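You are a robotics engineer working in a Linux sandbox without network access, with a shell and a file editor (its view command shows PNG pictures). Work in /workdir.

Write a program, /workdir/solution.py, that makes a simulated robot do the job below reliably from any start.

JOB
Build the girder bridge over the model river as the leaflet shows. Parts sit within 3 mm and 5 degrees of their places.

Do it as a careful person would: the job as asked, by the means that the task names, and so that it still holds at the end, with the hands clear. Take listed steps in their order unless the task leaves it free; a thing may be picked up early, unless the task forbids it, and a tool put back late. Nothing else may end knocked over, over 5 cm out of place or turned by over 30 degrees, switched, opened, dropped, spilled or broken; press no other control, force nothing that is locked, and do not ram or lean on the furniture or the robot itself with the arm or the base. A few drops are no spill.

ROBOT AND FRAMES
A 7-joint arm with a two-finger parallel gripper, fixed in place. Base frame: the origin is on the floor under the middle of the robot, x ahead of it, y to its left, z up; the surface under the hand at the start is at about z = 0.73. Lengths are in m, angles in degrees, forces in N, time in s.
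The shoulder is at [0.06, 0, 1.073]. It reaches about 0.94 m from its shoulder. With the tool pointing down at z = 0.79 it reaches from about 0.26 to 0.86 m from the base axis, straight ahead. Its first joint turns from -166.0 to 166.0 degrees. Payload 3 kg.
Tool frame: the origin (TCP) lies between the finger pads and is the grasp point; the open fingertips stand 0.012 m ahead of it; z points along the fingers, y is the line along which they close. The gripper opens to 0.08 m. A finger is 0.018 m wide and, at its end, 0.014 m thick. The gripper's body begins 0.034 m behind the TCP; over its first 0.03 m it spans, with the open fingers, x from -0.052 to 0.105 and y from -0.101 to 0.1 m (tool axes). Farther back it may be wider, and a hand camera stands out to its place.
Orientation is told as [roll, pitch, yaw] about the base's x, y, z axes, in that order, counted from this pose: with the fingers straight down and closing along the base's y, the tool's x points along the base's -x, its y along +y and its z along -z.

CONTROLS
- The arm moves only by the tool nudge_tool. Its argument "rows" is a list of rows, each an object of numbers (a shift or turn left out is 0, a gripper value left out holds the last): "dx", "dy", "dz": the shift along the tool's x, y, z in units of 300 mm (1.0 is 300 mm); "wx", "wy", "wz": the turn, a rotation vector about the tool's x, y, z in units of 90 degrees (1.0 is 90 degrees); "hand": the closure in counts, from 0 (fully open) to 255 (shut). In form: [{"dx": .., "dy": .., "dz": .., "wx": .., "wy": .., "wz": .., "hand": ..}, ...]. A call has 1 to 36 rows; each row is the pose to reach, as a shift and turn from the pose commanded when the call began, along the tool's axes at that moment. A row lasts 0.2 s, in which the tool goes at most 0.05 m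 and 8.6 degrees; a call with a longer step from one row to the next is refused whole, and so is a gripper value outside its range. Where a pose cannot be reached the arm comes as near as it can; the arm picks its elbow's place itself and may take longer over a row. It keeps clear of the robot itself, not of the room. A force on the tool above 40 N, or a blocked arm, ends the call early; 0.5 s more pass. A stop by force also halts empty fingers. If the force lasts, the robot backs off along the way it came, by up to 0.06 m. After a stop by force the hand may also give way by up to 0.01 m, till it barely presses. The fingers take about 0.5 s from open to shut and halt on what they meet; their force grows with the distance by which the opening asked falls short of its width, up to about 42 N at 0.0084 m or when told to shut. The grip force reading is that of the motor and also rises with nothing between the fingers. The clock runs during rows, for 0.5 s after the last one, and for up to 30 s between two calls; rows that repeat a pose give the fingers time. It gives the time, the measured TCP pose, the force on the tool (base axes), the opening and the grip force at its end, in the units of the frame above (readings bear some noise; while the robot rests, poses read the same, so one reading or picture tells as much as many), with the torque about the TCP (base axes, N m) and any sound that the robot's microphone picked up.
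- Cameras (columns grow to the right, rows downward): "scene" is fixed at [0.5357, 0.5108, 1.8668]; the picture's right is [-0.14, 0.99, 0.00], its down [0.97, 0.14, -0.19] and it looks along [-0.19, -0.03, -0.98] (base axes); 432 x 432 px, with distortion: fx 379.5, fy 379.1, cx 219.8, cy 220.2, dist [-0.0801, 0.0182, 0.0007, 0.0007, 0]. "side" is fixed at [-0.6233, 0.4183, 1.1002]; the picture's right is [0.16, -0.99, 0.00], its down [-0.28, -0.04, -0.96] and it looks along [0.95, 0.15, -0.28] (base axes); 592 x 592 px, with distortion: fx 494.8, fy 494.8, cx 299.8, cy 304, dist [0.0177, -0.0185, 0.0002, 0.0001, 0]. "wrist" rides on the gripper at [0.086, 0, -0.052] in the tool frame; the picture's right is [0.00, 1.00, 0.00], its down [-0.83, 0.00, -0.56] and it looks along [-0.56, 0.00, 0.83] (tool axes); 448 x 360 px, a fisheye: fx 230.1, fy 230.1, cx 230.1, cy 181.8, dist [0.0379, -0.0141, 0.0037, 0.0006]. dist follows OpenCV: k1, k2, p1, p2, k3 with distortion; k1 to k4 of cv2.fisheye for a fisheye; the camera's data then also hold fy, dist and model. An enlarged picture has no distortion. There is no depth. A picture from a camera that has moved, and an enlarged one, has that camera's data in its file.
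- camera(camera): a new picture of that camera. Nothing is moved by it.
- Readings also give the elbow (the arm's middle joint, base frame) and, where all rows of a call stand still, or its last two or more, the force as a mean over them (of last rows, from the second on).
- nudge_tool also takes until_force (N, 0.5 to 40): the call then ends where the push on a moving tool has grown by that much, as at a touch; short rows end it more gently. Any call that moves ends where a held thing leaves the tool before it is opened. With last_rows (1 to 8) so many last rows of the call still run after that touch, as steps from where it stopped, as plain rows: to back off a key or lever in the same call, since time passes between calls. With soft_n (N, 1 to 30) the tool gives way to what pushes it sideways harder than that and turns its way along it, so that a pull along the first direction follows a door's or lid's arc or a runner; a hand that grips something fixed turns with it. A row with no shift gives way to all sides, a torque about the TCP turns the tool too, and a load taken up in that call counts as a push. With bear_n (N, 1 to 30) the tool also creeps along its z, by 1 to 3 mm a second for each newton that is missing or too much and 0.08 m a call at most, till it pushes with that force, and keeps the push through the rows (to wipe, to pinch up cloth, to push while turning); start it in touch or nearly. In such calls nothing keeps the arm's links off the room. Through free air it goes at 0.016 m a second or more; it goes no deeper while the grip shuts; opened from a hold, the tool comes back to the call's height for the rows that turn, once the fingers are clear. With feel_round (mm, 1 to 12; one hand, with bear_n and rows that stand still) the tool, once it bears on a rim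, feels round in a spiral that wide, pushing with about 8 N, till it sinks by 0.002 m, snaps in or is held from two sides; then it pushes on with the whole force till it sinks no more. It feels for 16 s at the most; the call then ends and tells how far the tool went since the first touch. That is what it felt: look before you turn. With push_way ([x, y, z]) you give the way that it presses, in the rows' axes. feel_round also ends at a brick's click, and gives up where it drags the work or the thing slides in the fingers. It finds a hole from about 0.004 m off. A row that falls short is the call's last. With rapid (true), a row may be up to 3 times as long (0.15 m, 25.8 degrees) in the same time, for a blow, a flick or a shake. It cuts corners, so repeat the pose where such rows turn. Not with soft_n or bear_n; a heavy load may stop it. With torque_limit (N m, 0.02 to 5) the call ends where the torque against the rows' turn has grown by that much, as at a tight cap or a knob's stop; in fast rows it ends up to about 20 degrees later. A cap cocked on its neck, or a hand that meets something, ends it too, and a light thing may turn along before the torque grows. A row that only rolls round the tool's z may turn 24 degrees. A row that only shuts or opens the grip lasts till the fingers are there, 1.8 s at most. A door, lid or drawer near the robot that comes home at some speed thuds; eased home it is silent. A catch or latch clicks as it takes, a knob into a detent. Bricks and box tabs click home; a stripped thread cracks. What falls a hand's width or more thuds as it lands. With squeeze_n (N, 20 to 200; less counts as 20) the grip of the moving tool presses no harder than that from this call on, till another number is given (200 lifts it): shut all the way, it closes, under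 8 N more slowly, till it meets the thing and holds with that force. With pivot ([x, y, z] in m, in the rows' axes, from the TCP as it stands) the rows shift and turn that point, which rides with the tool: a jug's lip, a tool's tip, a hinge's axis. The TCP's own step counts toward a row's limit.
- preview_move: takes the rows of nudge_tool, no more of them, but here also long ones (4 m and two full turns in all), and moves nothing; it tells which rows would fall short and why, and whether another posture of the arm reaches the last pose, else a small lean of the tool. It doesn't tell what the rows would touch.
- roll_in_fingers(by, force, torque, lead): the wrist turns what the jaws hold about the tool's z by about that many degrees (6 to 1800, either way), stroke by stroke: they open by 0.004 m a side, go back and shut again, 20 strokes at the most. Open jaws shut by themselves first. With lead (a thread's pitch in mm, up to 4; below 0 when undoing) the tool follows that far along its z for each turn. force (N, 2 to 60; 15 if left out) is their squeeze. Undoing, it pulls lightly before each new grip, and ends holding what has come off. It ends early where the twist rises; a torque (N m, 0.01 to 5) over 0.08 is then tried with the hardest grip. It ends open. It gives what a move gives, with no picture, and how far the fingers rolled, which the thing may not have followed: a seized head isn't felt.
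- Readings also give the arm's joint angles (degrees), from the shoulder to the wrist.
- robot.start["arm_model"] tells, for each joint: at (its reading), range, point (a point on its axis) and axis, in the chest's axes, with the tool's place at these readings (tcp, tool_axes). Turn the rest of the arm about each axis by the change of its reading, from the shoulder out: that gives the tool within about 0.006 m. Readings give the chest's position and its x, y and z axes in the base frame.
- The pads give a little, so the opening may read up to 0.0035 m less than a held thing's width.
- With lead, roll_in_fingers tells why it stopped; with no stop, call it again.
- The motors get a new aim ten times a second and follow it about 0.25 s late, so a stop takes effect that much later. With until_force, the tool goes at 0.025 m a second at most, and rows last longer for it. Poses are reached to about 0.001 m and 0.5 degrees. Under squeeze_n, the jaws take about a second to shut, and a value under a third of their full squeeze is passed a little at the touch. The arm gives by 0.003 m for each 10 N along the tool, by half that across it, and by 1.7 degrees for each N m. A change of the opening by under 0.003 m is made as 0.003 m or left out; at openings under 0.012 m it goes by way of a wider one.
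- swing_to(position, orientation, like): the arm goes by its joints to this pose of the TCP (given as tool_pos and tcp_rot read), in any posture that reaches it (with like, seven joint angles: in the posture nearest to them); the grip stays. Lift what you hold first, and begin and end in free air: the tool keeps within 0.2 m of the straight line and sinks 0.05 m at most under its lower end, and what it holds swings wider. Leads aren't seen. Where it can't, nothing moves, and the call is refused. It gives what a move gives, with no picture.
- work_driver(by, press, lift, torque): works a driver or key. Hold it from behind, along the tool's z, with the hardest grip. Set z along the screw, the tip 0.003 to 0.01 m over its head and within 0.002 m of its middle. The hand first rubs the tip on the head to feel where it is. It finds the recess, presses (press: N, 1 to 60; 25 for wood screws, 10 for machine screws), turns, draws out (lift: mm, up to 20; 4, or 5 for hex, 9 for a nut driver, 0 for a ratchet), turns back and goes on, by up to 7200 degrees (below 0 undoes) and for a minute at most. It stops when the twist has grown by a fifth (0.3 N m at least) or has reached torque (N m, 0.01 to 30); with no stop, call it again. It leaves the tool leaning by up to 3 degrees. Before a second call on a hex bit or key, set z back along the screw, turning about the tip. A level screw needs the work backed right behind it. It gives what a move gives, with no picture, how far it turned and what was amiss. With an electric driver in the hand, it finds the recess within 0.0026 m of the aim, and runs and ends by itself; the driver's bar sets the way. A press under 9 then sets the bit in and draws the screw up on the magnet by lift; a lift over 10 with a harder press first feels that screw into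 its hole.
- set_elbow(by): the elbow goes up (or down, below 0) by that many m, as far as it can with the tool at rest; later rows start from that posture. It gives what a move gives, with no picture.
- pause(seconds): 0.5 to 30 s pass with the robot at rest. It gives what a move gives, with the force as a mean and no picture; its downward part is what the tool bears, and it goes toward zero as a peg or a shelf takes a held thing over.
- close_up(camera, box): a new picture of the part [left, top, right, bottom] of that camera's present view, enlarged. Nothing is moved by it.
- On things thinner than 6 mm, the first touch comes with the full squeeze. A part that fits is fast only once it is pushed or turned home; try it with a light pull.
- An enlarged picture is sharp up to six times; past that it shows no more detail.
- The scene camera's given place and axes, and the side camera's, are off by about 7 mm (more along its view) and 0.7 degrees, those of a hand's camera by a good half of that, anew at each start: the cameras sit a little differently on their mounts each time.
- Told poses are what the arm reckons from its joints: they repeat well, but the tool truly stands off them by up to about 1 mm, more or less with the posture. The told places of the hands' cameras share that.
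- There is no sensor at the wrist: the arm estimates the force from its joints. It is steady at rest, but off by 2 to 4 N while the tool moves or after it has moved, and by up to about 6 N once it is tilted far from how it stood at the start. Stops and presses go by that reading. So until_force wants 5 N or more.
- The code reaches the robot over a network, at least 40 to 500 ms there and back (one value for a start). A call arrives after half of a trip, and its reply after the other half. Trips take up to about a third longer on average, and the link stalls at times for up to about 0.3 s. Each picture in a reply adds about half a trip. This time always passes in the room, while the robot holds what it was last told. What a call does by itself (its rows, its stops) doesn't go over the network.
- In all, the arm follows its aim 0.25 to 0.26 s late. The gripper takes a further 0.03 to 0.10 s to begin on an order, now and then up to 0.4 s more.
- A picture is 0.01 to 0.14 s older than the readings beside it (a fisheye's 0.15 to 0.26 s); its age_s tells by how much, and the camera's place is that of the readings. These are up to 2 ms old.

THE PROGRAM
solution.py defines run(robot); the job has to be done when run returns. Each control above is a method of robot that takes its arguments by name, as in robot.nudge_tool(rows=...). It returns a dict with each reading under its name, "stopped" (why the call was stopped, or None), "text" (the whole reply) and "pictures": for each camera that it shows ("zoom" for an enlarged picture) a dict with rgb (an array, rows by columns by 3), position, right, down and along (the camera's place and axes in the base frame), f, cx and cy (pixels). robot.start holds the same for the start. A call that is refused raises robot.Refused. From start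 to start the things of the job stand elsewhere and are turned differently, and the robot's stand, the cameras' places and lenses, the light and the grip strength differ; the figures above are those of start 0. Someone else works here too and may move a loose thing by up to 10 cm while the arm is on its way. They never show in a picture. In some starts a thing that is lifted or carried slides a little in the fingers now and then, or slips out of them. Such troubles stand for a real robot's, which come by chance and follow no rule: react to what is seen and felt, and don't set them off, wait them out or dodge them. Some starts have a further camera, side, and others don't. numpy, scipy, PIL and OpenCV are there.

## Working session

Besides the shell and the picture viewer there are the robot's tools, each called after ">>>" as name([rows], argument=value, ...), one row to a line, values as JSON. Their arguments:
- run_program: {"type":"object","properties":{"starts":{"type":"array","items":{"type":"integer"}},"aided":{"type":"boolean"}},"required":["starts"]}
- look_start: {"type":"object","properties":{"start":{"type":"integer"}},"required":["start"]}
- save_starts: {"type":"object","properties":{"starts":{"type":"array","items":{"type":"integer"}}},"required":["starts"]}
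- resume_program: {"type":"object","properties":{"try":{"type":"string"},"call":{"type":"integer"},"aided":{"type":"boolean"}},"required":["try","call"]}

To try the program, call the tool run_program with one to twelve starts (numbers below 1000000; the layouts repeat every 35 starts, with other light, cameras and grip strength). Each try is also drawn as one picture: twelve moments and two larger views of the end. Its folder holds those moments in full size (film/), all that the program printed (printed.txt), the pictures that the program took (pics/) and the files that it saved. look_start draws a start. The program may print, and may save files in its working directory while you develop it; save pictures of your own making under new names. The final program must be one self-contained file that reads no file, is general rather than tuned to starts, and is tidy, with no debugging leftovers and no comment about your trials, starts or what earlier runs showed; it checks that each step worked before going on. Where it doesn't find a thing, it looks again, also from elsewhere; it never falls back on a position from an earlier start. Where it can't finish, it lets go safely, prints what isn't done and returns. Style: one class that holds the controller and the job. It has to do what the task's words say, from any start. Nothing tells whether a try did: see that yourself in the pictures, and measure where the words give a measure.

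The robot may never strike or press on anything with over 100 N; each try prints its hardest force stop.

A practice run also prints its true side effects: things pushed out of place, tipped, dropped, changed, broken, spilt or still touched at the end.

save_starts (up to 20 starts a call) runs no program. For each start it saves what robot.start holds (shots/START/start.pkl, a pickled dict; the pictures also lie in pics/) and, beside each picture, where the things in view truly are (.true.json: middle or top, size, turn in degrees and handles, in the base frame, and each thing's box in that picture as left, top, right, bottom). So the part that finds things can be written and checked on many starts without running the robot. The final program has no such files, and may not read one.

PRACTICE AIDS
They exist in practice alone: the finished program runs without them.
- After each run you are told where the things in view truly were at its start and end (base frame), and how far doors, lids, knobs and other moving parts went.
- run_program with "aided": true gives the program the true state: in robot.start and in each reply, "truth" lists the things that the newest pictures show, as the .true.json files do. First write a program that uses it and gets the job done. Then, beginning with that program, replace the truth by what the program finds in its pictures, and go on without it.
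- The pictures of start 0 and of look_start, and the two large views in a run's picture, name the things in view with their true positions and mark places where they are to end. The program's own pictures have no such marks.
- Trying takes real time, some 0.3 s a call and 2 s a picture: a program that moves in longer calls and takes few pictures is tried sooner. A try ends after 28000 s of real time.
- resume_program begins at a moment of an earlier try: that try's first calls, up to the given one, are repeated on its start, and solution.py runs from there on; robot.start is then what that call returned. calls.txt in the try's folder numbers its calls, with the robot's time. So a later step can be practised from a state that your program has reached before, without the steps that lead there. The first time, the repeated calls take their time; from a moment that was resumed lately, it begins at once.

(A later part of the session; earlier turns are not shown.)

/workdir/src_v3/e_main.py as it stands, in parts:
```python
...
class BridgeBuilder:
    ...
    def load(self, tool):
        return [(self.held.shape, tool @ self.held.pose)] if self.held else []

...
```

```bash
cd /workdir && cat src/b_shapes.py src/c_vision.py
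```

```text
# ---------------------------------------------------------------- shapes

def block(x, y, z, chamfer=0.0, skin=True):
    """A box. A single number spans both sides; the chamfer is on top, or below if negative."""
    spans = [(-s, s) if np.isscalar(s) else s for s in (x, y, z)]
    low, high = np.array(spans, float).T
    return Record(low=low, high=high, chamfer=chamfer, skin=skin)


def mirrored(*blocks):
    """The blocks with their mirror images in x and y."""
    found = {}
    for b, sx, sy in product(blocks, (1, -1), (1, -1)):
        ends = np.sort([b.low * (sx, sy, 1), b.high * (sx, sy, 1)], axis=0)
        found[tuple(ends.flat)] = block(*ends.T, b.chamfer, b.skin)
    return list(found.values())


def planes_of(b):
    """Rows (n, d) such that n.p <= d inside the block."""
    up, end = (1, b.high[2]) if b.chamfer >= 0 else (-1, -b.low[2])
    rows = [np.r_[s * axis, max(s * axis @ b.low, s * axis @ b.high)]
            for axis, s in product((X, Y, Z), (1, -1))]
    rows += [(row + (0, 0, up, end - abs(b.chamfer))) / 2 ** 0.5 for row in rows[:4]]
    return np.array(rows)


def edges_of(b):
    cut = abs(b.chamfer)
    levels = [(b.low[2], 0), (b.high[2], 0)]
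    if b.chamfer > 0:
        levels[1:] = [(b.high[2] - cut, 0), (b.high[2], cut)]
    elif b.chamfer < 0:
        levels[:1] = [(b.low[2], cut), (b.low[2] + cut, 0)]
    rings = []
    for z, inset in levels:
        (x0, y0), (x1, y1) = b.low[:2] + inset, b.high[:2] - inset
        rings.append(np.array([(x0, y0, z), (x1, y0, z), (x1, y1, z), (x0, y1, z)]))
    edges = [pair for ring in rings for pair in zip(ring, np.roll(ring, 1, axis=0))]
    return edges + [pair for lower, upper in zip(rings, rings[1:]) for pair in zip(lower, upper)]


def inside(planes, points):
    return (points @ planes[..., :3].transpose(0, 2, 1) <= planes[:, None, :, 3]).all(2).any(0)


def make_solid(blocks):
    """A union of blocks, as far as it hides other things or stands in the way."""
    lows, highs = np.array([b.low for b in blocks]), np.array([b.high for b in blocks])
    low, high = lows.min(0), highs.max(0)
    return Record(lows=lows, highs=highs, low=low, high=high, middle=(low + high) / 2,
                  vertices=np.array([list(product(*zip(b.low, b.high))) for b in blocks]),
                  planes=np.array([planes_of(b) for b in blocks]))


def edge_points(blocks, planes, spacing, holes):
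    """Points on the creases of a union of blocks and on the rims of its holes, with their directions."""
    points, ways = [], []
    for start, end in (edge for b in blocks for edge in edges_of(b)):
        length = np.linalg.norm(end - start)
        count = int(np.ceil(length / spacing)) + (length < 6) if length > 3 else 0
        points += [start + (end - start) * (k + 0.5) / count for k in range(count)]
        ways += [(end - start) / length] * count
    points, first = np.unique(np.round(points, 3), axis=0, return_index=True)
    ways = np.array(ways)[first]
    across = unit(np.cross(ways, (0.3, 0.5, 0.7)))
    filled = sum(inside(planes, points + 0.2 * (np.cos(a) * across + np.sin(a) * np.cross(ways, across)))
                 for a in np.arange(24) * np.pi / 12)
    crease = (abs(filled - 12) > 1) & (filled < 23)
    points, ways = list(points[crease]), list(ways[crease])
    for (x, z, radius), side, angle in product(holes, (1, -1), np.arange(12) * np.pi / 6):
        points.append((side * x + radius * np.cos(angle), radius * np.sin(angle), z))
        ways.append((-np.sin(angle), np.cos(angle), 0))
    return np.array(points), np.array(ways)


def skin_points(blocks, planes, spacing):
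    """Points on the bare faces of the blocks that carry the thing's colour, with their normals."""
    points, normals = [], []
    for b, axis, side in product([b for b in blocks if b.skin], range(3), (0, 1)):
        counts = np.ceil((b.high - b.low) / spacing).astype(int)
        for share in product(*[[side] if k == axis else (np.arange(n) + 0.5) / n for k, n in enumerate(counts)]):
            points.append(b.low + (b.high - b.low) * share)
            normals.append(np.eye(3)[axis] * (2 * side - 1))
    points, normals = np.array(points), np.array(normals)
    bare = ~inside(planes, points + 0.2 * normals)
    return points[bare], normals[bare]


def make_shape(name, blocks, tint, spacing=3.0, holes=()):
    """A solid that can also be recognised: by its edges and by its tint."""
    shape = make_solid(blocks)
    shape.name, shape.tint = name, tint
    shape.points, shape.ways = edge_points(blocks, shape.planes, spacing, holes)
    shape.skin, shape.normals = skin_points(blocks, shape.planes, 4 * spacing)
    return shape


def assembly(things):
    """One shape for the edges of several (shape, pose) pairs that stand square to each other."""
    whole = Record(name='bridge', middle=np.zeros(3), low=np.full(3, -200), high=np.full(3, 200))
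    whole.points = np.vstack([apply(pose, shape.points) for shape, pose in things])
    whole.ways = np.vstack([shape.ways @ pose[:3, :3].T for shape, pose in things])
    whole.planes = np.vstack([shape.planes * (1, 1, 1, -1) @ inv(pose) * (1, 1, 1, -1) for shape, pose in things])
    return whole


# A tint holds the ranges of log(red / green), log(blue / green) and log(green), less those of wood.
GREEN = (-1.0, -0.25), (-1.5, 0.0), (-1.5, 1.5)
RED = (0.4, 2.0), (-0.2, 0.4), (-2.0, 0.5)
BLUE = (-0.6, -0.26), (0.36, 0.9), (-1.8, 0.2)
GREY = (-0.28, -0.11), (0.18, 0.45), (-0.6, 2.0)
CREAM = (-0.2, -0.11), (0.07, 0.21), (-0.4, 2.0)
WOOD = (-0.08, 0.15), (-0.25, 0.12), (-1.0, 1.0)
DARK = (-0.1, 0.3), (-0.1, 0.35), (-3.0, -0.6)

# Each part lies along its x, is gripped across its y and has its lowest point at z = 0.
BASE = make_shape('base', mirrored(
    block((60, 145), 65, (0, 15)), block(60, 65, (0, 15), skin=False),
    block((63.5, 68.5), 45.5, (15, 24), 1.8, False), block((101.5, 106.5), 45.5, (15, 24), 1.8, False),
    block((63.5, 106.5), (40.5, 45.5), (15, 24), 1.8, False)), GREEN, 6)
PIER = make_shape('pier', mirrored(
    block(40, 16, (0, 46)), block((10.2, 15.8), 2.8, (46, 55), skin=False)), GREY)
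CAP = make_shape('cap', mirrored(
    block(45, 19, (0, 10)), block((22.5, 26.5), 14, (10, 17), 1.3), block((33.5, 37.5), 14, (10, 17), 1.3)),
    CREAM, holes=[(13, 10, 3.4)])
GIRDER = make_shape('girder', mirrored(
    block(115, 3, (6, 30)), block((104.5, 114), 3, (0, 6), -2), block(25.5, 3, (30, 38), 1.4),
    block((38.5, 89.5), 3, (30, 38), 1.4), block((102.5, 115), 3, (30, 38), 1.4)), RED)
BEAM = make_shape('cross beam', mirrored(
    block(26.5, 6, (0, 5)), block(36, 6, (5, 14)), block((33.5, 36), 6, (0, 5)),
    block((29.5, 36), 6, (14, 20), 1.3), block((36, 52), 6, (0, 20))), BLUE, holes=[(45, 20, 2.8)])
TRACK = make_shape('track', mirrored(
    block(115, 29, (5, 9), skin=False), block((102.5, 111.5), 22, (0, 5), -2, False),
    block(115, (16, 18), (12, 17.5), skin=False),
    *[block((x - 4.5, x + 4.5), 27, (9, 12)) for x in range(0, 109, 18)]), DARK, 6)
RAILING = make_shape('railing', mirrored(
    block((94.2, 97.8), 1.8, (0, 10)), block(102, 3, (10, 16)), block(102, 2.5, (34, 38)), block(22, 2.5, (16, 34)),
    block((22, 98), 1.2, (24, 26.4)), *[block((x - 2, x + 2), 2, (16, 34)) for x in (48, 74, 99.6)]), GREY)
BOARD = make_shape('board', [
    block(125, 155, (0, 8)), block(121, (149, 155), (8, 26)),
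    *[block((x - 10, x + 10), (66, 82), (8, 19)) for x in (-96, 96)],
    *[block((x - 5, x + 5), (y - 3, y + 3), (8, 22)) for x in (-85, 85) for y in (109.5, 122.5)]], WOOD, 8)
LEAFLET = make_shape('leaflet', [block(210, (0, 297), (-2, 0))], GREY, 12)
LEAFLET_LEAN = shift(z=8) @ turn(X, 60)
WALL = make_solid([block(2000, (0, 500), (0, 2000))])
TABLE_TOP = make_solid([block(2000, 2000, (-500, 0))])


# ---------------------------------------------------------------- seeing

OPPONENT = np.array([[0.33, 0.34, 0.33], [1.2, -1.2, 0], [0.5, 0.5, -1.0]], np.float32)


def camera_of(picture):
    axes = Rotation.from_matrix(np.array([picture[k] for k in ('right', 'down', 'along')]).T).as_matrix()
    return frame(np.multiply(picture['position'], 1000), axes)


def make_view(picture, mount=np.eye(4)):
    """A pinhole picture with its camera (corrected by 'mount'), its colour slopes and its tints."""
    told = camera_of(picture)
    rgb = picture['rgb'].astype(np.float32)
    fine, soft = (cv2.GaussianBlur(rgb, (0, 0), sigma) for sigma in (0.7, 2.0))
    red, green, blue = np.log(fine + 8).transpose(2, 0, 1)
    tints = np.dstack([red - green, blue - green, green])
    wood = tints[(red - green > 0.05) & (red - green < 0.5) & (blue - green < -0.22)]
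    tints -= np.median(wood, axis=0) if len(wood) > 2000 else (0.18, -0.36, 4.8)
    return Record(told=told, camera=told @ mount, f=picture['f'], centre=np.array([picture['cx'], picture['cy']]),
                  size=len(rgb), light=soft + 14, tints=tints, hand=[], maps={},
                  du=cv2.Sobel(fine, -1, 1, 0) / 8, dv=cv2.Sobel(fine, -1, 0, 1) / 8)


def project(view, points):
    """Pixels and depths of points given in the base frame."""
    local = (points - view.camera[:3, 3]) @ view.camera[:3, :3]
    depth = np.maximum(local[..., 2], 1.0)
    return local[..., :2] / depth[..., None] * view.f + view.centre, depth


def sample(image, pixels):
    grid = pixels.reshape(len(pixels), -1, 2).astype(np.float32)
    values = cv2.remap(image, grid, None, cv2.INTER_LINEAR, borderMode=cv2.BORDER_CONSTANT)
    return values.reshape(pixels.shape[:-1] + image.shape[2:])


def hidden(points, eye, things):
    """Which points lie behind one of the things, (shape, pose) pairs, as seen from the eye."""
    covered = np.zeros(len(points), bool)
    for shape, pose in things:
        local, source = apply(inv(pose), points), apply(inv(pose), eye)
        rays = unit(local - source)
        to_middle = shape.middle - source
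        aside = np.linalg.norm(np.cross(rays, to_middle), axis=1)
        near = np.flatnonzero(~covered & (aside < np.linalg.norm(shape.high - shape.middle)))
        normals, bounds = shape.planes[..., :3].reshape(-1, 3), shape.planes[..., 3].ravel() - 0.08
        rate = normals @ (source - local[near]).T + 1e-9
        reach = ((bounds[:, None] - normals @ local[near].T) / rate).reshape(len(shape.planes), 10, -1)
        entering = rate.reshape(reach.shape) < 0
        enter, leave = np.where(entering, reach, 0).max(1), np.where(entering, 1, reach).min(1)
        covered[near] = (enter < leave).any(0)
    return covered


def in_sight(view, points, things):
    pixels, depth = project(view, points)
    seen = (depth > 20) & (pixels > 3).all(1) & (pixels < view.size - 4).all(1)
    seen[seen] = ~hidden(points[seen], view.camera[:3, 3], things + view.hand)
    return seen


def likeness(tints, tint):
    """1 where the colour lies in the tint's range, fading to 0 outside it."""
    low, high = np.array(tint, np.float32).T
    outside = np.maximum(np.maximum(low - tints, tints - high), 0)
    return np.exp(-(outside ** 2).sum(-1) / 0.05 ** 2)


def evidence(contrast):
    return contrast ** 2 / (contrast ** 2 + 0.05 ** 2)


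def find_edges(view, pixels, normals, spread):
    """Looks along the normals for edges; gives the likely offset to one, and the belief in it."""
    pitch = 0.5 if spread < 3 else 1.0
    count = int((2.5 * spread + 1) / pitch) + 1
    offsets = np.arange(-count, count + 1) * pitch
    lines = pixels[:, None] + offsets[:, None] * normals[:, None]
    du, dv, light = (sample(image, lines) for image in (view.du, view.dv, view.light))
    nu, nv = normals.T[..., None, None].astype(np.float32)
    across, along = du * nu + dv * nv, dv * nu - du * nv
    height = np.linalg.norm(across @ OPPONENT.T, axis=2)
    before, here, after = height[:, :-2], height[:, 1:-1], height[:, 2:]
    peak = (here > before) & (here >= after)
    place = offsets[1:-1] + peak * pitch * 0.5 * (before - after) / np.minimum(before + after - 2 * here, -1e-6)
    contrast = [np.linalg.norm(slope / (light + 1) @ OPPONENT.T, axis=2)[:, 1:-1] for slope in (across, along)]
    weight = peak * evidence(np.maximum(contrast[0] - contrast[1], 0)) * np.exp(-0.5 * (place / spread) ** 2)
    total = weight.sum(1)
    return (weight ** 2 * place).sum(1) / ((weight ** 2).sum(1) + 1e-9), np.minimum(total, weight.max(1))


def visible_edges(view, shape, pose, others):
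    points, ways = apply(pose, shape.points), shape.ways @ pose[:3, :3].T
    sideways = np.linalg.norm(np.cross(ways, unit(points - view.camera[:3, 3])), axis=1) > 0.2
    return np.flatnonzero(sideways & in_sight(view, points, [(shape, pose), *others]))


def edge_equations(view, points, ways, about, spread):
    """Pixel offsets of edge points, their weights, and how they change with a step of the
    thing (along the axes of the pose 'about') and with a step of the camera."""
    pixels, depth = project(view, points)
    normals = unit((project(view, points + 0.1 * ways)[0] - pixels) @ [[0, 1], [-1, 0]])
    width = np.clip(spread * view.f / np.median(depth), 1.0, 14.0)
    offsets, belief = find_edges(view, pixels, normals, width)
    lean = -((pixels - view.centre) * normals).sum(1, keepdims=True)
    slope = np.hstack([view.f * normals, lean]) / depth[:, None] @ view.camera[:3, :3].T
    rates = []
    for pose in (about, view.camera):
        twist = np.radians(np.cross(points - pose[:3, 3], slope))
        rates.append(np.hstack([slope @ pose[:3, :3], twist @ pose[:3, :3]]))
    return offsets, belief, width, np.hstack([rates[0], -rates[1]])


def fit(shape, pose, views, doubt, spread=3.0, axes=None, others=(), mount_doubt=None):
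    """Moves a shape until its edges lie on those of the pictures.

    'pose' is where it is expected and 'doubt' by how much that may be off (three shifts and
    three turns along 'axes', the base's if left out). 'spread' is how far to look for the
    edges. With 'mount_doubt', the camera's place on the hand is corrected in the same fit.
    The result's match tells how well its edges show on average, and its support how much
    more they show in sum than edges would by chance.
    """
    about = frame(apply(pose, shape.middle)) if axes is None else axes
    mount = inv(views[0].told) @ views[0].camera
    stiffness = np.r_[doubt, mount_doubt if mount_doubt else [1e-6] * 6] ** -2.0
    state = np.zeros(12)
    spreads = np.r_[np.geomspace(spread, 0.3, max(2, int(2.5 * np.log2(spread / 0.3)))), 0.3, 0.3]
    for turn_number, spread in enumerate(spreads):
        moved = about @ pose_of(state[:6])
        now = moved @ inv(about) @ pose
        if turn_number in (0, len(spreads) // 2):
            chosen = [visible_edges(view, shape, now, others) for view in views]
        matrix, vector, beliefs = np.diag(stiffness), -stiffness * state, [np.zeros(0)]
        for view, index in zip(views, chosen):
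            if mount_doubt:
                view.camera = view.told @ mount @ pose_of(state[6:])
            if len(index):
                offsets, belief, width, rates = edge_equations(
                    view, apply(now, shape.points[index]), shape.ways[index] @ now[:3, :3].T,
                    frame(moved[:3, 3], about[:3, :3]), spread)
                weights = belief * min(1, 80 / len(index)) / (0.25 + 0.15 * width ** 2)
                matrix += rates.T * weights @ rates
                vector += rates.T @ (weights * offsets)
                beliefs.append(belief)
        state += np.linalg.solve(matrix, vector)
    beliefs = np.concatenate(beliefs)
    return Record(shape=shape, pose=about @ pose_of(state[:6]) @ inv(about) @ pose, count=len(beliefs),
                  match=beliefs.sum() / (len(beliefs) + 1), support=(beliefs - 0.25).sum() / len(shape.points),
                  mount=mount @ pose_of(state[6:]))


def top_and_ring(shape, pose):
    """Points on the coloured faces that look up, and points in a ring just around them."""
    top = shape.skin[shape.normals @ pose[2, :3] > 0.4]
    up = (abs(pose[2, :3]) / (shape.high - shape.low)).argmax()
    shares = np.array([s for s in product(np.linspace(-1, 1, 5), repeat=3) if s[up] == 0 and max(np.abs(s)) == 1])
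    ring = shape.middle + shares * (shape.high - shape.middle + 6)
    ring[:, up] = top[:, up].mean() if len(top) else 0
    return apply(pose, top), apply(pose, ring)


def colour_match(view, shape, pose, others=()):
    """How well the shape's tint shows on it and not around it, where no other thing accounts for it."""
    eye, alike, means = view.camera[:3, 3], [thing for thing in others if thing[0].tint is shape.tint], []
    for points in top_and_ring(shape, pose):
        points = points[in_sight(view, points, [(shape, pose), *others])]
        weights = 1 - 0.8 * hidden(3 * points - 2 * eye, eye, alike)
        tints = sample(view.tints, project(view, points)[0]) if len(points) else np.zeros((0, 3))
        means.append(weights @ likeness(tints, shape.tint) / max(len(points), 1))
    return means[0] - 0.6 * means[1]


def best_fit(shape, starts, views, doubt, spreads=(2,), axes=None, others=()):
    """The best of the fits from several starts, of which the first is the expected pose.

    Its score tells how well its edges and its colour show; its merit, by which rival fits
    are ranked, also counts how many edges it accounts for.
    """
    results = [fit(shape, start, views, doubt, spread, axes, others) for start, spread in product(starts, spreads)]
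    for result in results:
        result.colour = np.mean([colour_match(view, shape, result.pose, others) for view in views])
        result.score = result.match * result.colour
        result.merit = result.support / len(views) * (0.3 + max(result.colour, 0))
    return max(results, key=lambda result: result.merit * (1 - 0.008 * sum(gap(result.pose, starts[0]))))


def fit_held(shape, hold, tool, views):
    """The best fit of a part that was last seen at 'hold' in the tool's frame, and may have slid between the pads."""
    # Only the edges that run from pad to pad show such a slide well, so they count several times.
    index = np.repeat(np.arange(len(shape.points)), np.where(abs(shape.ways @ hold[1, :3]) > 0.9, 4, 1))
    shape = Record(**{**vars(shape), 'points': shape.points[index], 'ways': shape.ways[index]})

    def tries(pose, *slides):
        return [fit(shape, tool @ shift(x, 0, z) @ turn(Y, pitch) @ pose, views, (1.5, 0.5, 1.5, 0.4, 1, 0.4), 1.2, tool)
                for x, z, pitch in product(*slides)]

    def worth(result):
        slide = sum(gap(tool, result.pose @ inv(hold)))
        return (result.match - 0.25) * min(result.count / (results[0].count + 1) + 0.2, 1) * (1 - 0.008 * slide)

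    results = tries(hold, (0, 4, -4), (0, 4), (0, 3, -3, 6, -6))
    if max(results, key=worth).match < 0.47:
        results += tries(hold, (0, 5, -5, 10, -10), (0, 4, 8), (0, 5, -5, 9, -9, 13, -13))
    results += tries(inv(tool) @ max(results, key=worth).pose, (0, 1.7, -1.7), (0, 1.5, -1.5), (0.5, -0.5))
    return max(results, key=worth)


def resting(shape, roll, pitch, height):
    """The pose of a shape that is rolled and pitched, with its lowest point at a height over the origin."""
    tipped = turn(Y, pitch) @ turn(X, roll)
    return shift(*-apply(tipped, shape.middle)[:2], height - apply(tipped, shape.vertices)[..., 2].min()) @ tipped


def plan_maps(view, grid, level):
    """The picture laid out on a level grid: edge evidence in eight directions, and the tints."""
    key = (level, grid.shape, *grid[0, 0], *grid[1, 1])
    if key not in view.maps:
        fine = cv2.resize(grid, None, fx=2, fy=2)
        pixels = project(view, np.dstack([fine, np.full(fine.shape[:2], level)]))[0].astype(np.float32)
        du, dv = (sample(slope / view.light @ OPPONENT.T, pixels) for slope in (view.du, view.dv))
        uu, uv, vv = ((a * b).sum(2) for a, b in ((du, du), (du, dv), (dv, dv)))
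        east, north = (np.gradient(pixels, axis=k) for k in (1, 0))
        edges = []
        for angle in np.arange(8, dtype=np.float32) * np.pi / 8:
            u, v = unit(np.cos(angle) * east + np.sin(angle) * north).transpose(2, 0, 1)
            along = u * u * uu + 2 * u * v * uv + v * v * vv
            contrast = np.maximum(np.sqrt(abs(uu + vv - along)) - np.sqrt(abs(along)), 0)
            edges.append(cv2.GaussianBlur(cv2.dilate(evidence(contrast), None), (0, 0), 1.0)[::2, ::2])
        view.maps[key] = (255 * np.array(edges)).astype(np.uint8), sample(view.tints, pixels[::2, ::2]).astype(np.float16)
    return view.maps[key]


def sweep(views, shape, rest, centre, reach, cell, count):
    """Tries a resting shape at every place and heading around a centre; gives the likeliest, with their votes."""
    points, ways = apply(rest, shape.points), shape.ways @ rest[:3, :3].T
    seen = ~hidden(points, np.array([0, 0, TABLE + 500]), [(shape, rest)]) & (abs(ways[:, 2]) < 0.6)
    choose = np.random.default_rng(0).permutation
    index = choose(np.flatnonzero(seen))[:80]
    top, ring = top_and_ring(shape, rest)
    top = choose(top)[:24]
    points, angles = np.vstack([points[index], top, ring]), heading(ways[index].T)
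    weights = np.r_[[1 / len(index)] * len(index), [0.8 / max(len(top), 1)] * len(top), [-0.4 / len(ring)] * len(ring)]
    levels = np.round(points[:, 2] / (4 * cell)) * 4 * cell
    radius = np.linalg.norm(points[:, :2], axis=1).max()
    margin, size = 50 * int(np.ceil(radius / cell / 50 + 0.02)), 2 * int(reach / cell) + 1
    line = (np.arange(size + 2 * margin) - size // 2 - margin) * float(cell)
    grid = np.stack(np.meshgrid(centre[0] + line, centre[1] + line), axis=2)
    layers = {}
    for level in set(levels):
        edges, tints = zip(*[plan_maps(view, grid, level) for view in views])
        colours = [likeness(tint.astype(np.float32), shape.tint) for tint in tints]
        layers[level] = [*np.mean(edges, axis=0, dtype=np.float32) / 255, np.mean(colours, axis=0)]
    best, best_yaw = np.zeros((2, size, size), np.float32)
    for yaw in np.arange(0, 180 if abs(rest[2, 2]) > 0.999 and not shape.middle[1] else 360, 115 * cell / radius):
        cells = np.round(apply(turn(Z, yaw), points)[:, :2] / cell).astype(int) + margin
        kinds = np.r_[np.round((angles + yaw) / 22.5).astype(int) % 8, [8] * (len(top) + len(ring))]
        total = np.zeros((size, size), np.float32)
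        for (i, j), level, kind, weight in zip(cells, levels, kinds, weights):
            cv2.scaleAdd(layers[level][kind][j:j + size, i:i + size], weight, total, total)
        best_yaw[total > best] = yaw
        np.maximum(best, total, out=best)
    found = []
    for _ in range(count):
        j, i = np.unravel_index(best.argmax(), best.shape)
        found.append((best[j, i], shift(*grid[j + margin, i + margin]) @ turn(Z, best_yaw[j, i]) @ rest))
        cv2.circle(best, (int(i), int(j)), 6, 0, -1)
    return found


def detect(views, shape, rests, centre, reach, cell=2.5, count=4, doubt=(10, 10, 6, 8, 8, 10), others=()):
    """Fits of the shape in pictures, the best first."""
    guesses = [guess for rest in rests for guess in sweep(views, shape, rest, centre, reach, cell, count)]
    poses = []
    for vote, pose in sorted(guesses, key=lambda guess: -guess[0]):
        rivals = sum(np.linalg.norm(apply(pose, shape.middle) - apply(other, shape.middle)) < 25 for other in poses)
        if vote > 0.6 and rivals < 4 and len(poses) < 4 * count:
            poses.append(pose)
    results = [best_fit(shape, [pose], views, doubt, (0.6 * cell, 1.6 * cell), others=others) for pose in poses]
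    return sorted(results, key=lambda result: -result.merit)


def find_wall(view, board, side):
    """Where a wall meets the table beside a board (side: +1 or -1 along its x), or None."""
    best, wall = 0.6, None
    distances, along = np.arange(130, 600, 2.0), np.arange(-250, 151, 20.0)
    points = np.stack(np.broadcast_arrays(along[None] * -side, distances[:, None], 0.0), axis=2).reshape(-1, 3)
    for angle in range(-20, 21):
        axes = board @ turn(Z, angle - 90 * side)
        spots = apply(axes, points)
        seen = in_sight(view, spots, []).reshape(len(distances), -1)
        tints = sample(view.tints, project(view, spots)[0][None])[0]
        grey = ((tints[:, 0] < -0.06) & (tints[:, 1] > 0.12)).reshape(seen.shape) & seen
        for k in range(5, len(distances) - 40):
            beyond = grey[k:k + 40].sum() / (seen[k:k + 40].sum() + 30)
            step = (grey[k:k + 4].sum() - grey[k - 4:k].sum()) / (seen[k:k + 4].sum() + 5)
            if beyond > 0.8 and step > best:
                best, wall = step, axes @ shift(0, distances[k] - 1, 0)
    return wall
```

```bash
cd /workdir && cat dev/footer.py dev/offline.py dev/drops.py dev/ed.py dev/sum.py; cat solution.py | tail -60
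```

```text
# ======== development logging ========
import pickle as _pk, time as _tm, sys as _sys, traceback as _tb
np.set_printoptions(suppress=True, linewidth=200, formatter={'float': lambda v: f'{v:.1f}'.replace('-0.0', '0.0').removesuffix('.0')})
_LOG = open('log.txt', 'w', buffering=1); _PICS = []; _FITS = []; _T0 = _tm.time()
def _say(*a): print(f'[{_tm.time()-_T0:5.0f}]', *a, file=_LOG)
_mv = make_view
def make_view(picture, *a):
    v = _mv(picture, *a); v.id = len(_PICS) - 1; return v
def _ps(p):
    e = Rotation.from_matrix(p[:3, :3]).as_euler('xyz', degrees=True); return f'{p[:3,3].round(1)}{e.round(1)}'
class _Proxy:
    def __init__(s, r): s._r = r; s.start = r.start; s.Refused = r.Refused; s.n = 0; s.b = None
    def __getattr__(s, name):
        f = getattr(s._r, name)
        def call(**kw):
            r = f(**kw); s.n += 1
            if name == 'close_up':
                b = s.b
                _PICS.append(dict(pic=dict(r['pictures']['zoom'], rgb=cv2.imencode('.png', r['pictures']['zoom']['rgb'])[1]), call=s.n, truth=r.get('truth'), tool=camera_of(r['pictures']['zoom']) @ inv(b.camera_on_hand), width=b.opening, mount=b.mount.copy(), where=_sys._getframe(2).f_code.co_name, t=_tm.time()-_T0))
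                _say(f'  #{s.n} pic {len(_PICS)-1} creep', step_of(inv(b.tool) @ _PICS[-1]['tool']) if kw['camera'] == 'wrist' else '')
            elif name == 'preview_move':
                if r.get('would fall short'): _say(f'  #{s.n} preview', r['text'][:300].replace('\n', ' '))
            else:
                M = frame(np.multiply(r['tool_pos'], 1000), Rotation.from_euler('xyz', r['tcp_rot'], degrees=True).as_matrix() @ TOOL_DOWN)
                if 'rows' not in kw: s.C = M
                else: s.C = s.C @ pose_of(np.array([kw['rows'][-1].get(k, 0) for k in ('dx', 'dy', 'dz', 'wx', 'wy', 'wz')]) * ([300] * 3 + [90] * 3))
                e = step_of(inv(s.C) @ M)
                if r['stopped']: s.C = M
                _say(f"  #{s.n} {name[:5]} {len(kw.get('rows', []))} {[k[:5] for k in kw if k != 'rows']} t={r['t']}", M[:3, 3].round(1), r['tcp_rot'], 'e', e.round(1), 'F', np.round(r['wrist_force']), 'w', round(r['width'] * 1000, 1), 'q3', round(r['joint angles'][2]), (r['stopped'] or '')[:70])
            return r
        return call
def _state(b):
    return dict(base=None if b.base is None else b.base.copy(), boards=[p.copy() for p in b.boards], loose=[(p.shape.name, p.pose.copy()) for p in b.loose], built=[(s.shape.name, s.place) for s in b.built],
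                held=b.held and (b.held.shape.name, b.held.pose.copy()), tool=b.tool.copy(), mount=b.mount.copy(), room=[(getattr(s, 'name', 'wall'), p) for s, p in b.room_things[1:]])
_fit = fit
def fit(shape, pose, views, *a, **k):
    r = _fit(shape, pose, views, *a, **k)
    _FITS.append((views[-1].id, shape.name, r.pose, r.match, r.count, r.support, pose)); return r
_BEST = [None]; _bf = best_fit; _fh = fit_held
def fit_held(shape, hold, tool, views):
    r = _fh(shape, hold, tool, views); _BEST[0] = (0, shape.name, r.pose, r.match, r.count, r.support, tool @ hold); return r
def best_fit(shape, starts, *a, **k):
    r = _bf(shape, starts, *a, **k); _BEST[0] = (0, shape.name, r.pose, r.match, r.count, r.merit, starts[0]); return r
def _wrap(name):
    f = getattr(BridgeBuilder, name)
    def g(b, *a, **k):
        before = [(p.shape.name, p.pose) for p in b.loose]; n = len(_FITS); held = b.held and b.held.pose.copy(); base = None if b.base is None else b.base.copy()
        if name in ('search', 'set_down', 'recover', 'rescan'): _say('==', name, len(b.built))
        if name == 'advance': _say('== complete', b.pending[0].shape.name, len(b.built))
        try:
            r = f(b, *a, **k)
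        except Exception as e:
            if not getattr(e, 'seen', 0): e.seen = 1; _say('!!', name, e, [round(float(x[3]), 2) for x in _FITS[n:]][:8])
            raise
        finally:
            if _PICS and name in ('locate', 'check_base', 'check_hold', 'sits_right', 'survey_board', 'calibrate', 'take_stock'): _PICS[-1]['state'] = _state(b)
        F = _FITS[n:]
        if name == 'advance': _FITS.clear()
        pass; best = _BEST[0] if F else None
        if name == 'check_hold': _say('  hold', step_of(b.held.pose @ inv(held)), f'm={best[3]:.2f}/{best[5]:.2f} n={best[4]}')
        if name == 'check_base': _say('  base', step_of(inv(base) @ b.base), f'm={F[-1][3]:.2f}')
        if name in ('locate', 'sits_right') and best: _say(' ', name, best[1], r, step_of(inv(best[6]) @ best[2]), _ps(best[2]), f'm={best[3]:.2f}/{best[5]:.2f} n={best[4]}')
        if name == 'plan_for' and r: _say('  plan', f'{r.cost:.2f}', 'grasp', _ps(r.grasp), 'open', r.opening, 'direct' if r.step else 'clear' if r.rough else 'berth')
        if name == 'calibrate': _say('  mount', step_of(b.mount), _ps(b.base), f'm={F[-1][3]:.2f}')
        if name in ('survey', 'rescan'):
            for p in b.loose:
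                if name == 'survey' or not any(n == p.shape.name and gap(q, p.pose)[0] < 4 for n, q in before): _say('  loose', p.shape.name, _ps(p.pose), round(getattr(p, 'score', 0), 2))
            if name == 'rescan':
                for t in _PICS[-1]['truth'] or []:
                    key = t['name'].split()[-1]
                    if key in ('pier', 'cap', 'girder', 'beam', 'railing', 'deck') and not any(np.linalg.norm(apply(q, s.middle) - np.multiply(t['centre'], 1000)) < 5 for s, q in b.things()): _say('  ?? UNKNOWN', key, t['centre'], t['yaw'], t['tilt'])
            for s, p in (b.room_things[1:] + [(BOARD, p) for p in b.boards]) * (name == 'survey'): _say('  fixed', getattr(s, 'name', 'wall'), _ps(p))
        return r
    setattr(BridgeBuilder, name, g)
for _n in ('advance', 'search', 'rescan', 'set_down', 'recover', 'check_hold', 'check_base', 'locate', 'sits_right', 'plan_for', 'calibrate', 'survey', 'survey_board', 'take_stock', 'approach', 'pick', 'build_in', 'go'): _wrap(_n)
def run(robot):
    p = _Proxy(robot); b = p.b = BridgeBuilder(p); p.C = b.tool.copy()
    try:
        _DEV(b) if '_DEV' in globals() else b.run()
    except Exception:
        _say(_tb.format_exc()); print(_tb.format_exc()[-600:])
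    finally:
        _pk.dump((_PICS, []), open('log.pkl', 'wb')); _say('end')
import sys; sys.path.insert(0,'/workdir/dev')
from vis import *; from truth import truth
G=load(); globals().update({k:v for k,v in G.items() if not k.startswith('__')})
NAMES={'stone pier':(PIER,90),'pier cap':(CAP,90),'cross beam':(BEAM,90),'plate girder':(GIRDER,0),'bridge railing':(RAILING,0),'track deck':(TRACK,0),'river base':(BASE,0)}
def true_pose(t):
    """approximate: tilt direction unknown"""
    sh,dy=NAMES[t['name']]; c=np.array(t['centre'])*1000
    up=Y if t['tilt']>60 else Z
    p=shift(*c[:2])@turn(Z,t['yaw']+dy)@resting(sh,90*up[1],0,0)
    p[2,3]+=c[2]-apply(p,sh.middle)[2]
    return sh,p
class Fake:
    Refused=ValueError
    def __init__(s,i): s.start=pickle.load(open(f'/workdir/shots/{i}/start.pkl','rb'))
def world(i):
    b=BridgeBuilder(Fake(i)); T=truth(i); b.reachable=lambda tools:True
    for t in T:
        if t['name']=='river base': b.base=levelled(true_pose(t)[1])
        elif t['name'] in NAMES:
            sh,p=true_pose(t); b.loose.append(Record(shape=sh,pose=p,tilt=t['tilt'],score=.7))
            if sh is GIRDER: b.boards.append(board_under(p))
        elif 'leaflet' in t['name']:
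            b.room_things.append((LEAFLET,shift(*np.array(t['centre'])*1000)@turn(Z,t['yaw'])@shift(0,-96.5,-133)@LEAFLET_LEAN))
    r=min(b.boards,key=lambda p:heading(p[:3,3]-SHOULDER))
    s=np.sign(r[:3,0]@(r[:3,3]-b.base[:3,3]))
    b.room_things.append((WALL,r@turn(Z,-90*s)@shift(0,270,0)))
    return b
def ps(p):
    return f'{p[:3,3].round(1)}{Rotation.from_matrix(p[:3,:3]).as_euler("xyz",degrees=True).round(0)}'
SH={s.name:s for s in (BASE,PIER,CAP,GIRDER,BEAM,TRACK,RAILING,BOARD,LEAFLET)}; SH['wall']=WALL
def logs(run): return pickle.load(open(f'/workdir/runs/{run}/log.pkl','rb'))
def restore(st):
    b=BridgeBuilder(Fake(0)); b.reachable=lambda t:True; b.base=st['base']; b.boards=st['boards']; b.tool=st['tool']; b.mount=st['mount']
    b.loose=[Record(shape=SH[n],pose=p,score=.5) for n,p in st['loose']]; b.built=[s for s in STEPS if any(n==s.shape.name and np.allclose(p,s.place) for n,p in st['built'])]
    b.pending=[s for s in STEPS if not any(s is t for t in b.built)]
    b.room_things+=[(SH[n],p) for n,p in st['room']]
    if st['held']: b.held=Record(shape=SH[st['held'][0]],pose=st['held'][1])
    return b
def view_of(P):
    pic=P['pic'] if P['pic']['rgb'].ndim==3 else dict(P['pic'],rgb=cv2.imdecode(P['pic']['rgb'],1))
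    v=make_view(pic,P['mount']); v.hand=[(make_hand(P['width'],False),P['tool'])] if P['call']>1 else []; return v
def show(run,ids,out='/workdir/tmp/a.png',cols=3,scale=1,fits=False,bare=False):
    ims=[]
    for r,i in ([(run,i) for i in ids] if run else ids):
        P,F=logs(r); v=view_of(P[i]); st=next((P[k]['state'] for k in list(range(i,len(P)))+list(range(i,0,-1)) if 'state' in P[k])); b=restore(st)
        T=[t for t in b.things() if t[0] is not BOARD]+(b.load(P[i]['tool']) if b.held else [])
        if fits: T=[(SH[f[1]],f[2],f'{f[3]:.2f}',(0,0,255)) for f in F if f[0]==i and f[1] in SH]
        im=draw(G,v,[] if bare else T,scale,others=[] if fits else T); cv2.putText(im,f'{r} {i} {P[i]["where"]}',(3,12),0,.4,(0,255,255)); ims.append(im)
    tile(ims,cols,out)
if __name__=='__main__':
  for i in map(int,sys.argv[1:]) if sys.argv[1:] else range(35):
    b=world(i); out=[]; t0=time.time()
    for step in STEPS:
        for n in range(4):
            c=[p for p in b.loose if p.shape is step.shape]
            if not c: out.append('none'); b.built.append(step); break
            part=max(c,key=lambda part: part.pose[2, 2] - gap(part.pose, b.base @ step.place)[0] / 2000)
            plan=b.plan_for(part,step)
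            if not plan: out.append(f'FAIL:{step.shape.name}'); b.loose=[p for p in b.loose if p is not part]; b.built.append(step); break
            b.tool=plan.goal@plan.grasp
            pitch=np.degrees(np.arccos(-b.tool[2,2]))
            out.append(f'{step.shape.name[:2]}{"" if plan.step else "S"}:{plan.cost:.1f}'+(f'/p{pitch:.0f}' if pitch>1 else ''))
            if plan.step: b.loose=[p for p in b.loose if p is not part]; b.built.append(step); break
            part.pose=plan.goal
    print(i,' '.join(out),f'{time.time()-t0:.0f}s',flush=True)

# ======== practice: deliberate drops ========
_rng = np.random.default_rng(int(1e4 * abs(_tm.time() % 10)))
_DROPPED = set(); _P = 0.45
_go = BridgeBuilder.go
def _drop_go(b, poses, opening=None):
    names = [_sys._getframe(k).f_code.co_name for k in range(1, 5)]
    n = len(b.built)
    if b.held and 'travel' in names and 'build_in' in names and n not in _DROPPED:
        _DROPPED.add(n)
        if _rng.random() < _P * (1.6 if b.held.shape.name in HOLDERS else 1):
            k = int(_rng.integers(1, len(poses) + 1)); name = b.held.shape.name
            pre = poses[:max(k - 6, 0)]
            if pre: b.follow(pre)
            seq = poses[len(pre):k + 2]; rows = rows_of(b.tool, seq); rows[max(len(rows) - 3, 0)]['hand'] = 255 * (1 - (b.opening + 10) / 80)
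            b.held = None; b.note(b.robot.nudge_tool(rows=rows)); b.focus = b.tool
            _say('** DROP', name, k, len(poses)); raise RuntimeError(f'drop {name}')
    return _go(b, poses, opening)
BridgeBuilder.go = _drop_go
def sub(f,a,b):
    f='/workdir/'+(f if '/' in f else 'src/'+{'a':'a_head','b':'b_shapes','c':'c_vision','d':'d_plan','e':'e_main'}[f]+'.py'); s=open(f).read(); assert s.count(a)==1,(f,s.count(a),a); open(f,'w').write(s.replace(a,b))
def span(f,a,b,new):
    f='/workdir/'+(f if '/' in f else 'src/'+{'a':'a_head','b':'b_shapes','c':'c_vision','d':'d_plan','e':'e_main'}[f]+'.py'); s=open(f).read(); i=s.index(a); j=s.index(b,i+1) if b else len(s); open(f,'w').write(s[:i]+new+s[j:])
import sys,glob,re
for d in sorted(glob.glob(f'/workdir/runs/{sys.argv[1]}*'),key=lambda d:int(d.split('start')[-1])):
    L=open(d+'/log.txt').read().split('\n'); cur=''
    print('##',d.split('/')[-1],'layout',int(d.split('start')[-1])%35,L[-2][:8], open(d+'/printed.txt').read().strip().split('\n')[-1][:70])
    n=0
    for i,l in enumerate(L):
        if '== complete' in l: cur=l.split('complete ')[1]
        if '!!' in l or 'Error' in l:
            n+=1
            if n<=int(sys.argv[2] if sys.argv[2:] else 4): print(f'   {i+1} [{cur}]',re.sub(r'np.float64|; the commanded.*one','',l[8:])[:150])
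    if n>4: print('   ...',n)
             for cant in ((0,) if roll % 90 else (0, 5, -5, 10, -10))]
    half, options = shape.high[0], []

    def section(x, reach):
        points = shape.vertices[(shape.lows[:, 0] < x + reach) & (shape.highs[:, 0] > x - reach)].reshape(-1, 3)
        return points @ closing, points @ up

    for way, offset in product((1, -1), [x for x in range(-98, 99, 14) if abs(x) <= half - PAD_HALF]):
        along = np.cross(way * closing, -up)
        axes = frame(axes=np.array([along, way * closing, -up]).T)
        spans, heights = section(offset * along[0], PAD_HALF)
        low, high = spans.min(), spans.max()
        sides = heights[spans < low + 0.6], heights[spans > high - 0.6]
        if roll % 90:
            top, depth = min(side.max() for side in sides), 9
        else:
            top, depth = np.concatenate(sides).max(), min(np.ptp(np.concatenate(sides)) - 1.5, 20)
        if shape is TRACK and roll == 0:
            depth = 6.4
        uneven = np.ptp(section(offset * along[0], 17)[0]) > high - low + 1
        for (pitch, cant, lean), short in product(leans, np.arange(0, min(depth - 2.9, 8), 2.5)):
            drop = FINGERTIP * lean[2, 2] + PAD_HALF * abs(lean[2, 0])
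            place = offset * along + closing * (low + high) / 2 + up * (top - depth + short + drop)
            cost = (abs(offset) / 35 + max(pitch, -1.4 * pitch) / (2 * min(depth, 15)) + 6 * short / depth
                    + abs(cant) / 4 + 4 * (uneven and abs(pitch) > 15))
            # The camera has to see the held part well, and of a plain railing also the face of its end.
            pose = frame(place) @ axes @ lean
            cost += max(35 + offset - half, 0) / 8
            if shape is RAILING and roll == 0:
                eye = abs(apply(pose, CAMERA)) - shape.high
                cost += max(27 - heading(eye[[2, 0]]), 0) / 3 + abs(pitch) / 20
            options.append((cost, round(high - low, 1), pose))
    return [np.array(column) for column in zip(*[option for option in options if option[1] < 72])]

def T(r): return frame(np.multiply(r['tool_pos'], 1000), Rotation.from_euler('xyz', r['tcp_rot'], degrees=True).as_matrix() @ TOOL_DOWN)
def say(tag, r): print(tag, r['t'], r['tool_pos'], r['tcp_rot'], r['joint angles'], str(r.get('out of reach, approached as far as the arm can'))[:90])
def FK(m, q):
    pose = shift(z=SHOULDER[2])
    for point, axis, angle in zip(m['point'], m['axis'], np.subtract(q, m['at'])):
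        at = frame(np.multiply(point, 1000)); pose = pose @ at @ turn(axis, angle) @ inv(at)
    return pose @ frame(np.multiply(m['tcp'], 1000), Rotation.from_matrix(np.transpose(m['tool_axes'])).as_matrix())
def run(robot):
    r = robot.start; say('start', r); m = r['arm_model']; print(gap(FK(m, r['joint angles']), T(r)))
    for k in range(8):
        q = np.array(r['joint angles'])
        if abs(q[4]) < 40 and q[5] > 20: break
        az = heading(T(r)[:3, 3] - SHOULDER)
        goal = np.array([az, -15, 0, 130, 0, 50, -45.])
        if q[5] < 30: goal[[4, 6]] = 0.8 * q[[4, 6]]
        n = int(abs(goal - q).sum() / 7) + 1
        fix = inv(FK(m, q)) @ T(r)
        poses = [FK(m, q + (goal - q) * s) @ fix for s in np.linspace(0, 1, n + 1)[1:]]
        for i in range(0, n, 12):
            r = robot.nudge_tool(rows=rows_of(T(r), poses[i:i + 12])); say(f'step{k}', r)
            if gap(T(r), poses[i:i + 12][-1])[0] > 10: break
    az = heading(T(r)[:3, 3] - SHOULDER)
    for like in (None, [az, 0., 0., 120., 0., 55., -45.]):
        try:
            r = robot.swing_to(position=[float(0.06 + 0.5 * np.cos(np.radians(az))), float(0.5 * np.sin(np.radians(az))), 1.05], orientation=[0, 0, az + 45 + 40 * bool(like)], **({'like': like} if like else {})); say('SWING ', r)
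        except robot.Refused as e: print('refused', e)
```

```bash
cd /workdir && cat tmp/b1.py; python - <<'E'
import pickle
s=pickle.load(open('shots/0/start.pkl','rb'))
print(s['arm_model'])
E
```

```text
import sys; sys.path.insert(0,'/workdir/dev')
from offline import *
for run in sys.argv[1:]:
    P,_=logs(run); out=[]; n=0; t0=time.time()
    for i,p in enumerate(P):
        if p['where']!='measure' or 'state' not in p or P[i-1]['where']=='measure': continue
        b=restore(p['state']); v=view_of(p); whole=assembly([(BASE, np.eye(4))] + [(s.shape, s.place) for s in b.built]); n+=1
        L=levelled(b.base); R=[fit(whole,L@shift(x,y)@turn(Z,a),[v],ON_TABLE,sp,others=b.load(b.tool)) for x,y,a,sp in ((0,0,0,1.5),(0,0,0,4),(2.5,0,0,2),(-2.5,0,0,2),(0,2.5,0,2),(0,-2.5,0,2),(0,0,1,2),(0,0,-1,2))]
        k=max(range(8),key=lambda k:R[k].match); d=step_of(inv(R[0].pose)@R[k].pose)
        if R[k].match>R[0].match+.02 or np.linalg.norm(d[:2])>.5: out.append(f'   {i} built{len(b.built)} k{k} {R[0].match:.2f}->{R[k].match:.2f} {d[[0,1,2,5]].round(1)} wide {R[1].match:.2f}')
    print(run,n,f'{(time.time()-t0)/n:.1f}s',*out,sep='\n' if out else ' ',flush=True)
{'at': [52.02, -2.55, 0.46, 126.44, -0.08, 56.04, 52.35], 'range': [[-164.0, 164.0], [-99.0, 99.0], [-164.0, 164.0], [6.0, 174.0], [-164.0, 164.0], [-33.0, 179.0], [-209.0, 119.0]], 'point': [[0.06, 0.0, 0.0], [0.06, 0.0, 0.0], [0.0514, -0.0111, 0.3157], [0.1016, 0.0543, 0.3194], [0.3238, 0.3436, 0.1737], [0.3238, 0.3436, 0.1737], [0.3775, 0.4134, 0.0668]], 'axis': [[0.0, 0.0, 1.0], [-0.7882, 0.6154, 0.0], [-0.0274, -0.035, 0.999], [-0.7931, 0.6091, -0.0004], [0.5058, 0.6582, -0.5576], [-0.7935, 0.6085, -0.0015], [0.0019, 0.0001, -1.0]], 'slides': [False, False, False, False, False, False, False], 'tcp': [0.3777,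 0.4134, -0.0332], 'tool_axes': [[-1.0, -0.003, -0.0019], [-0.003, 1.0, 0.0001], [0.0019, 0.0001, -1.0]]}
```

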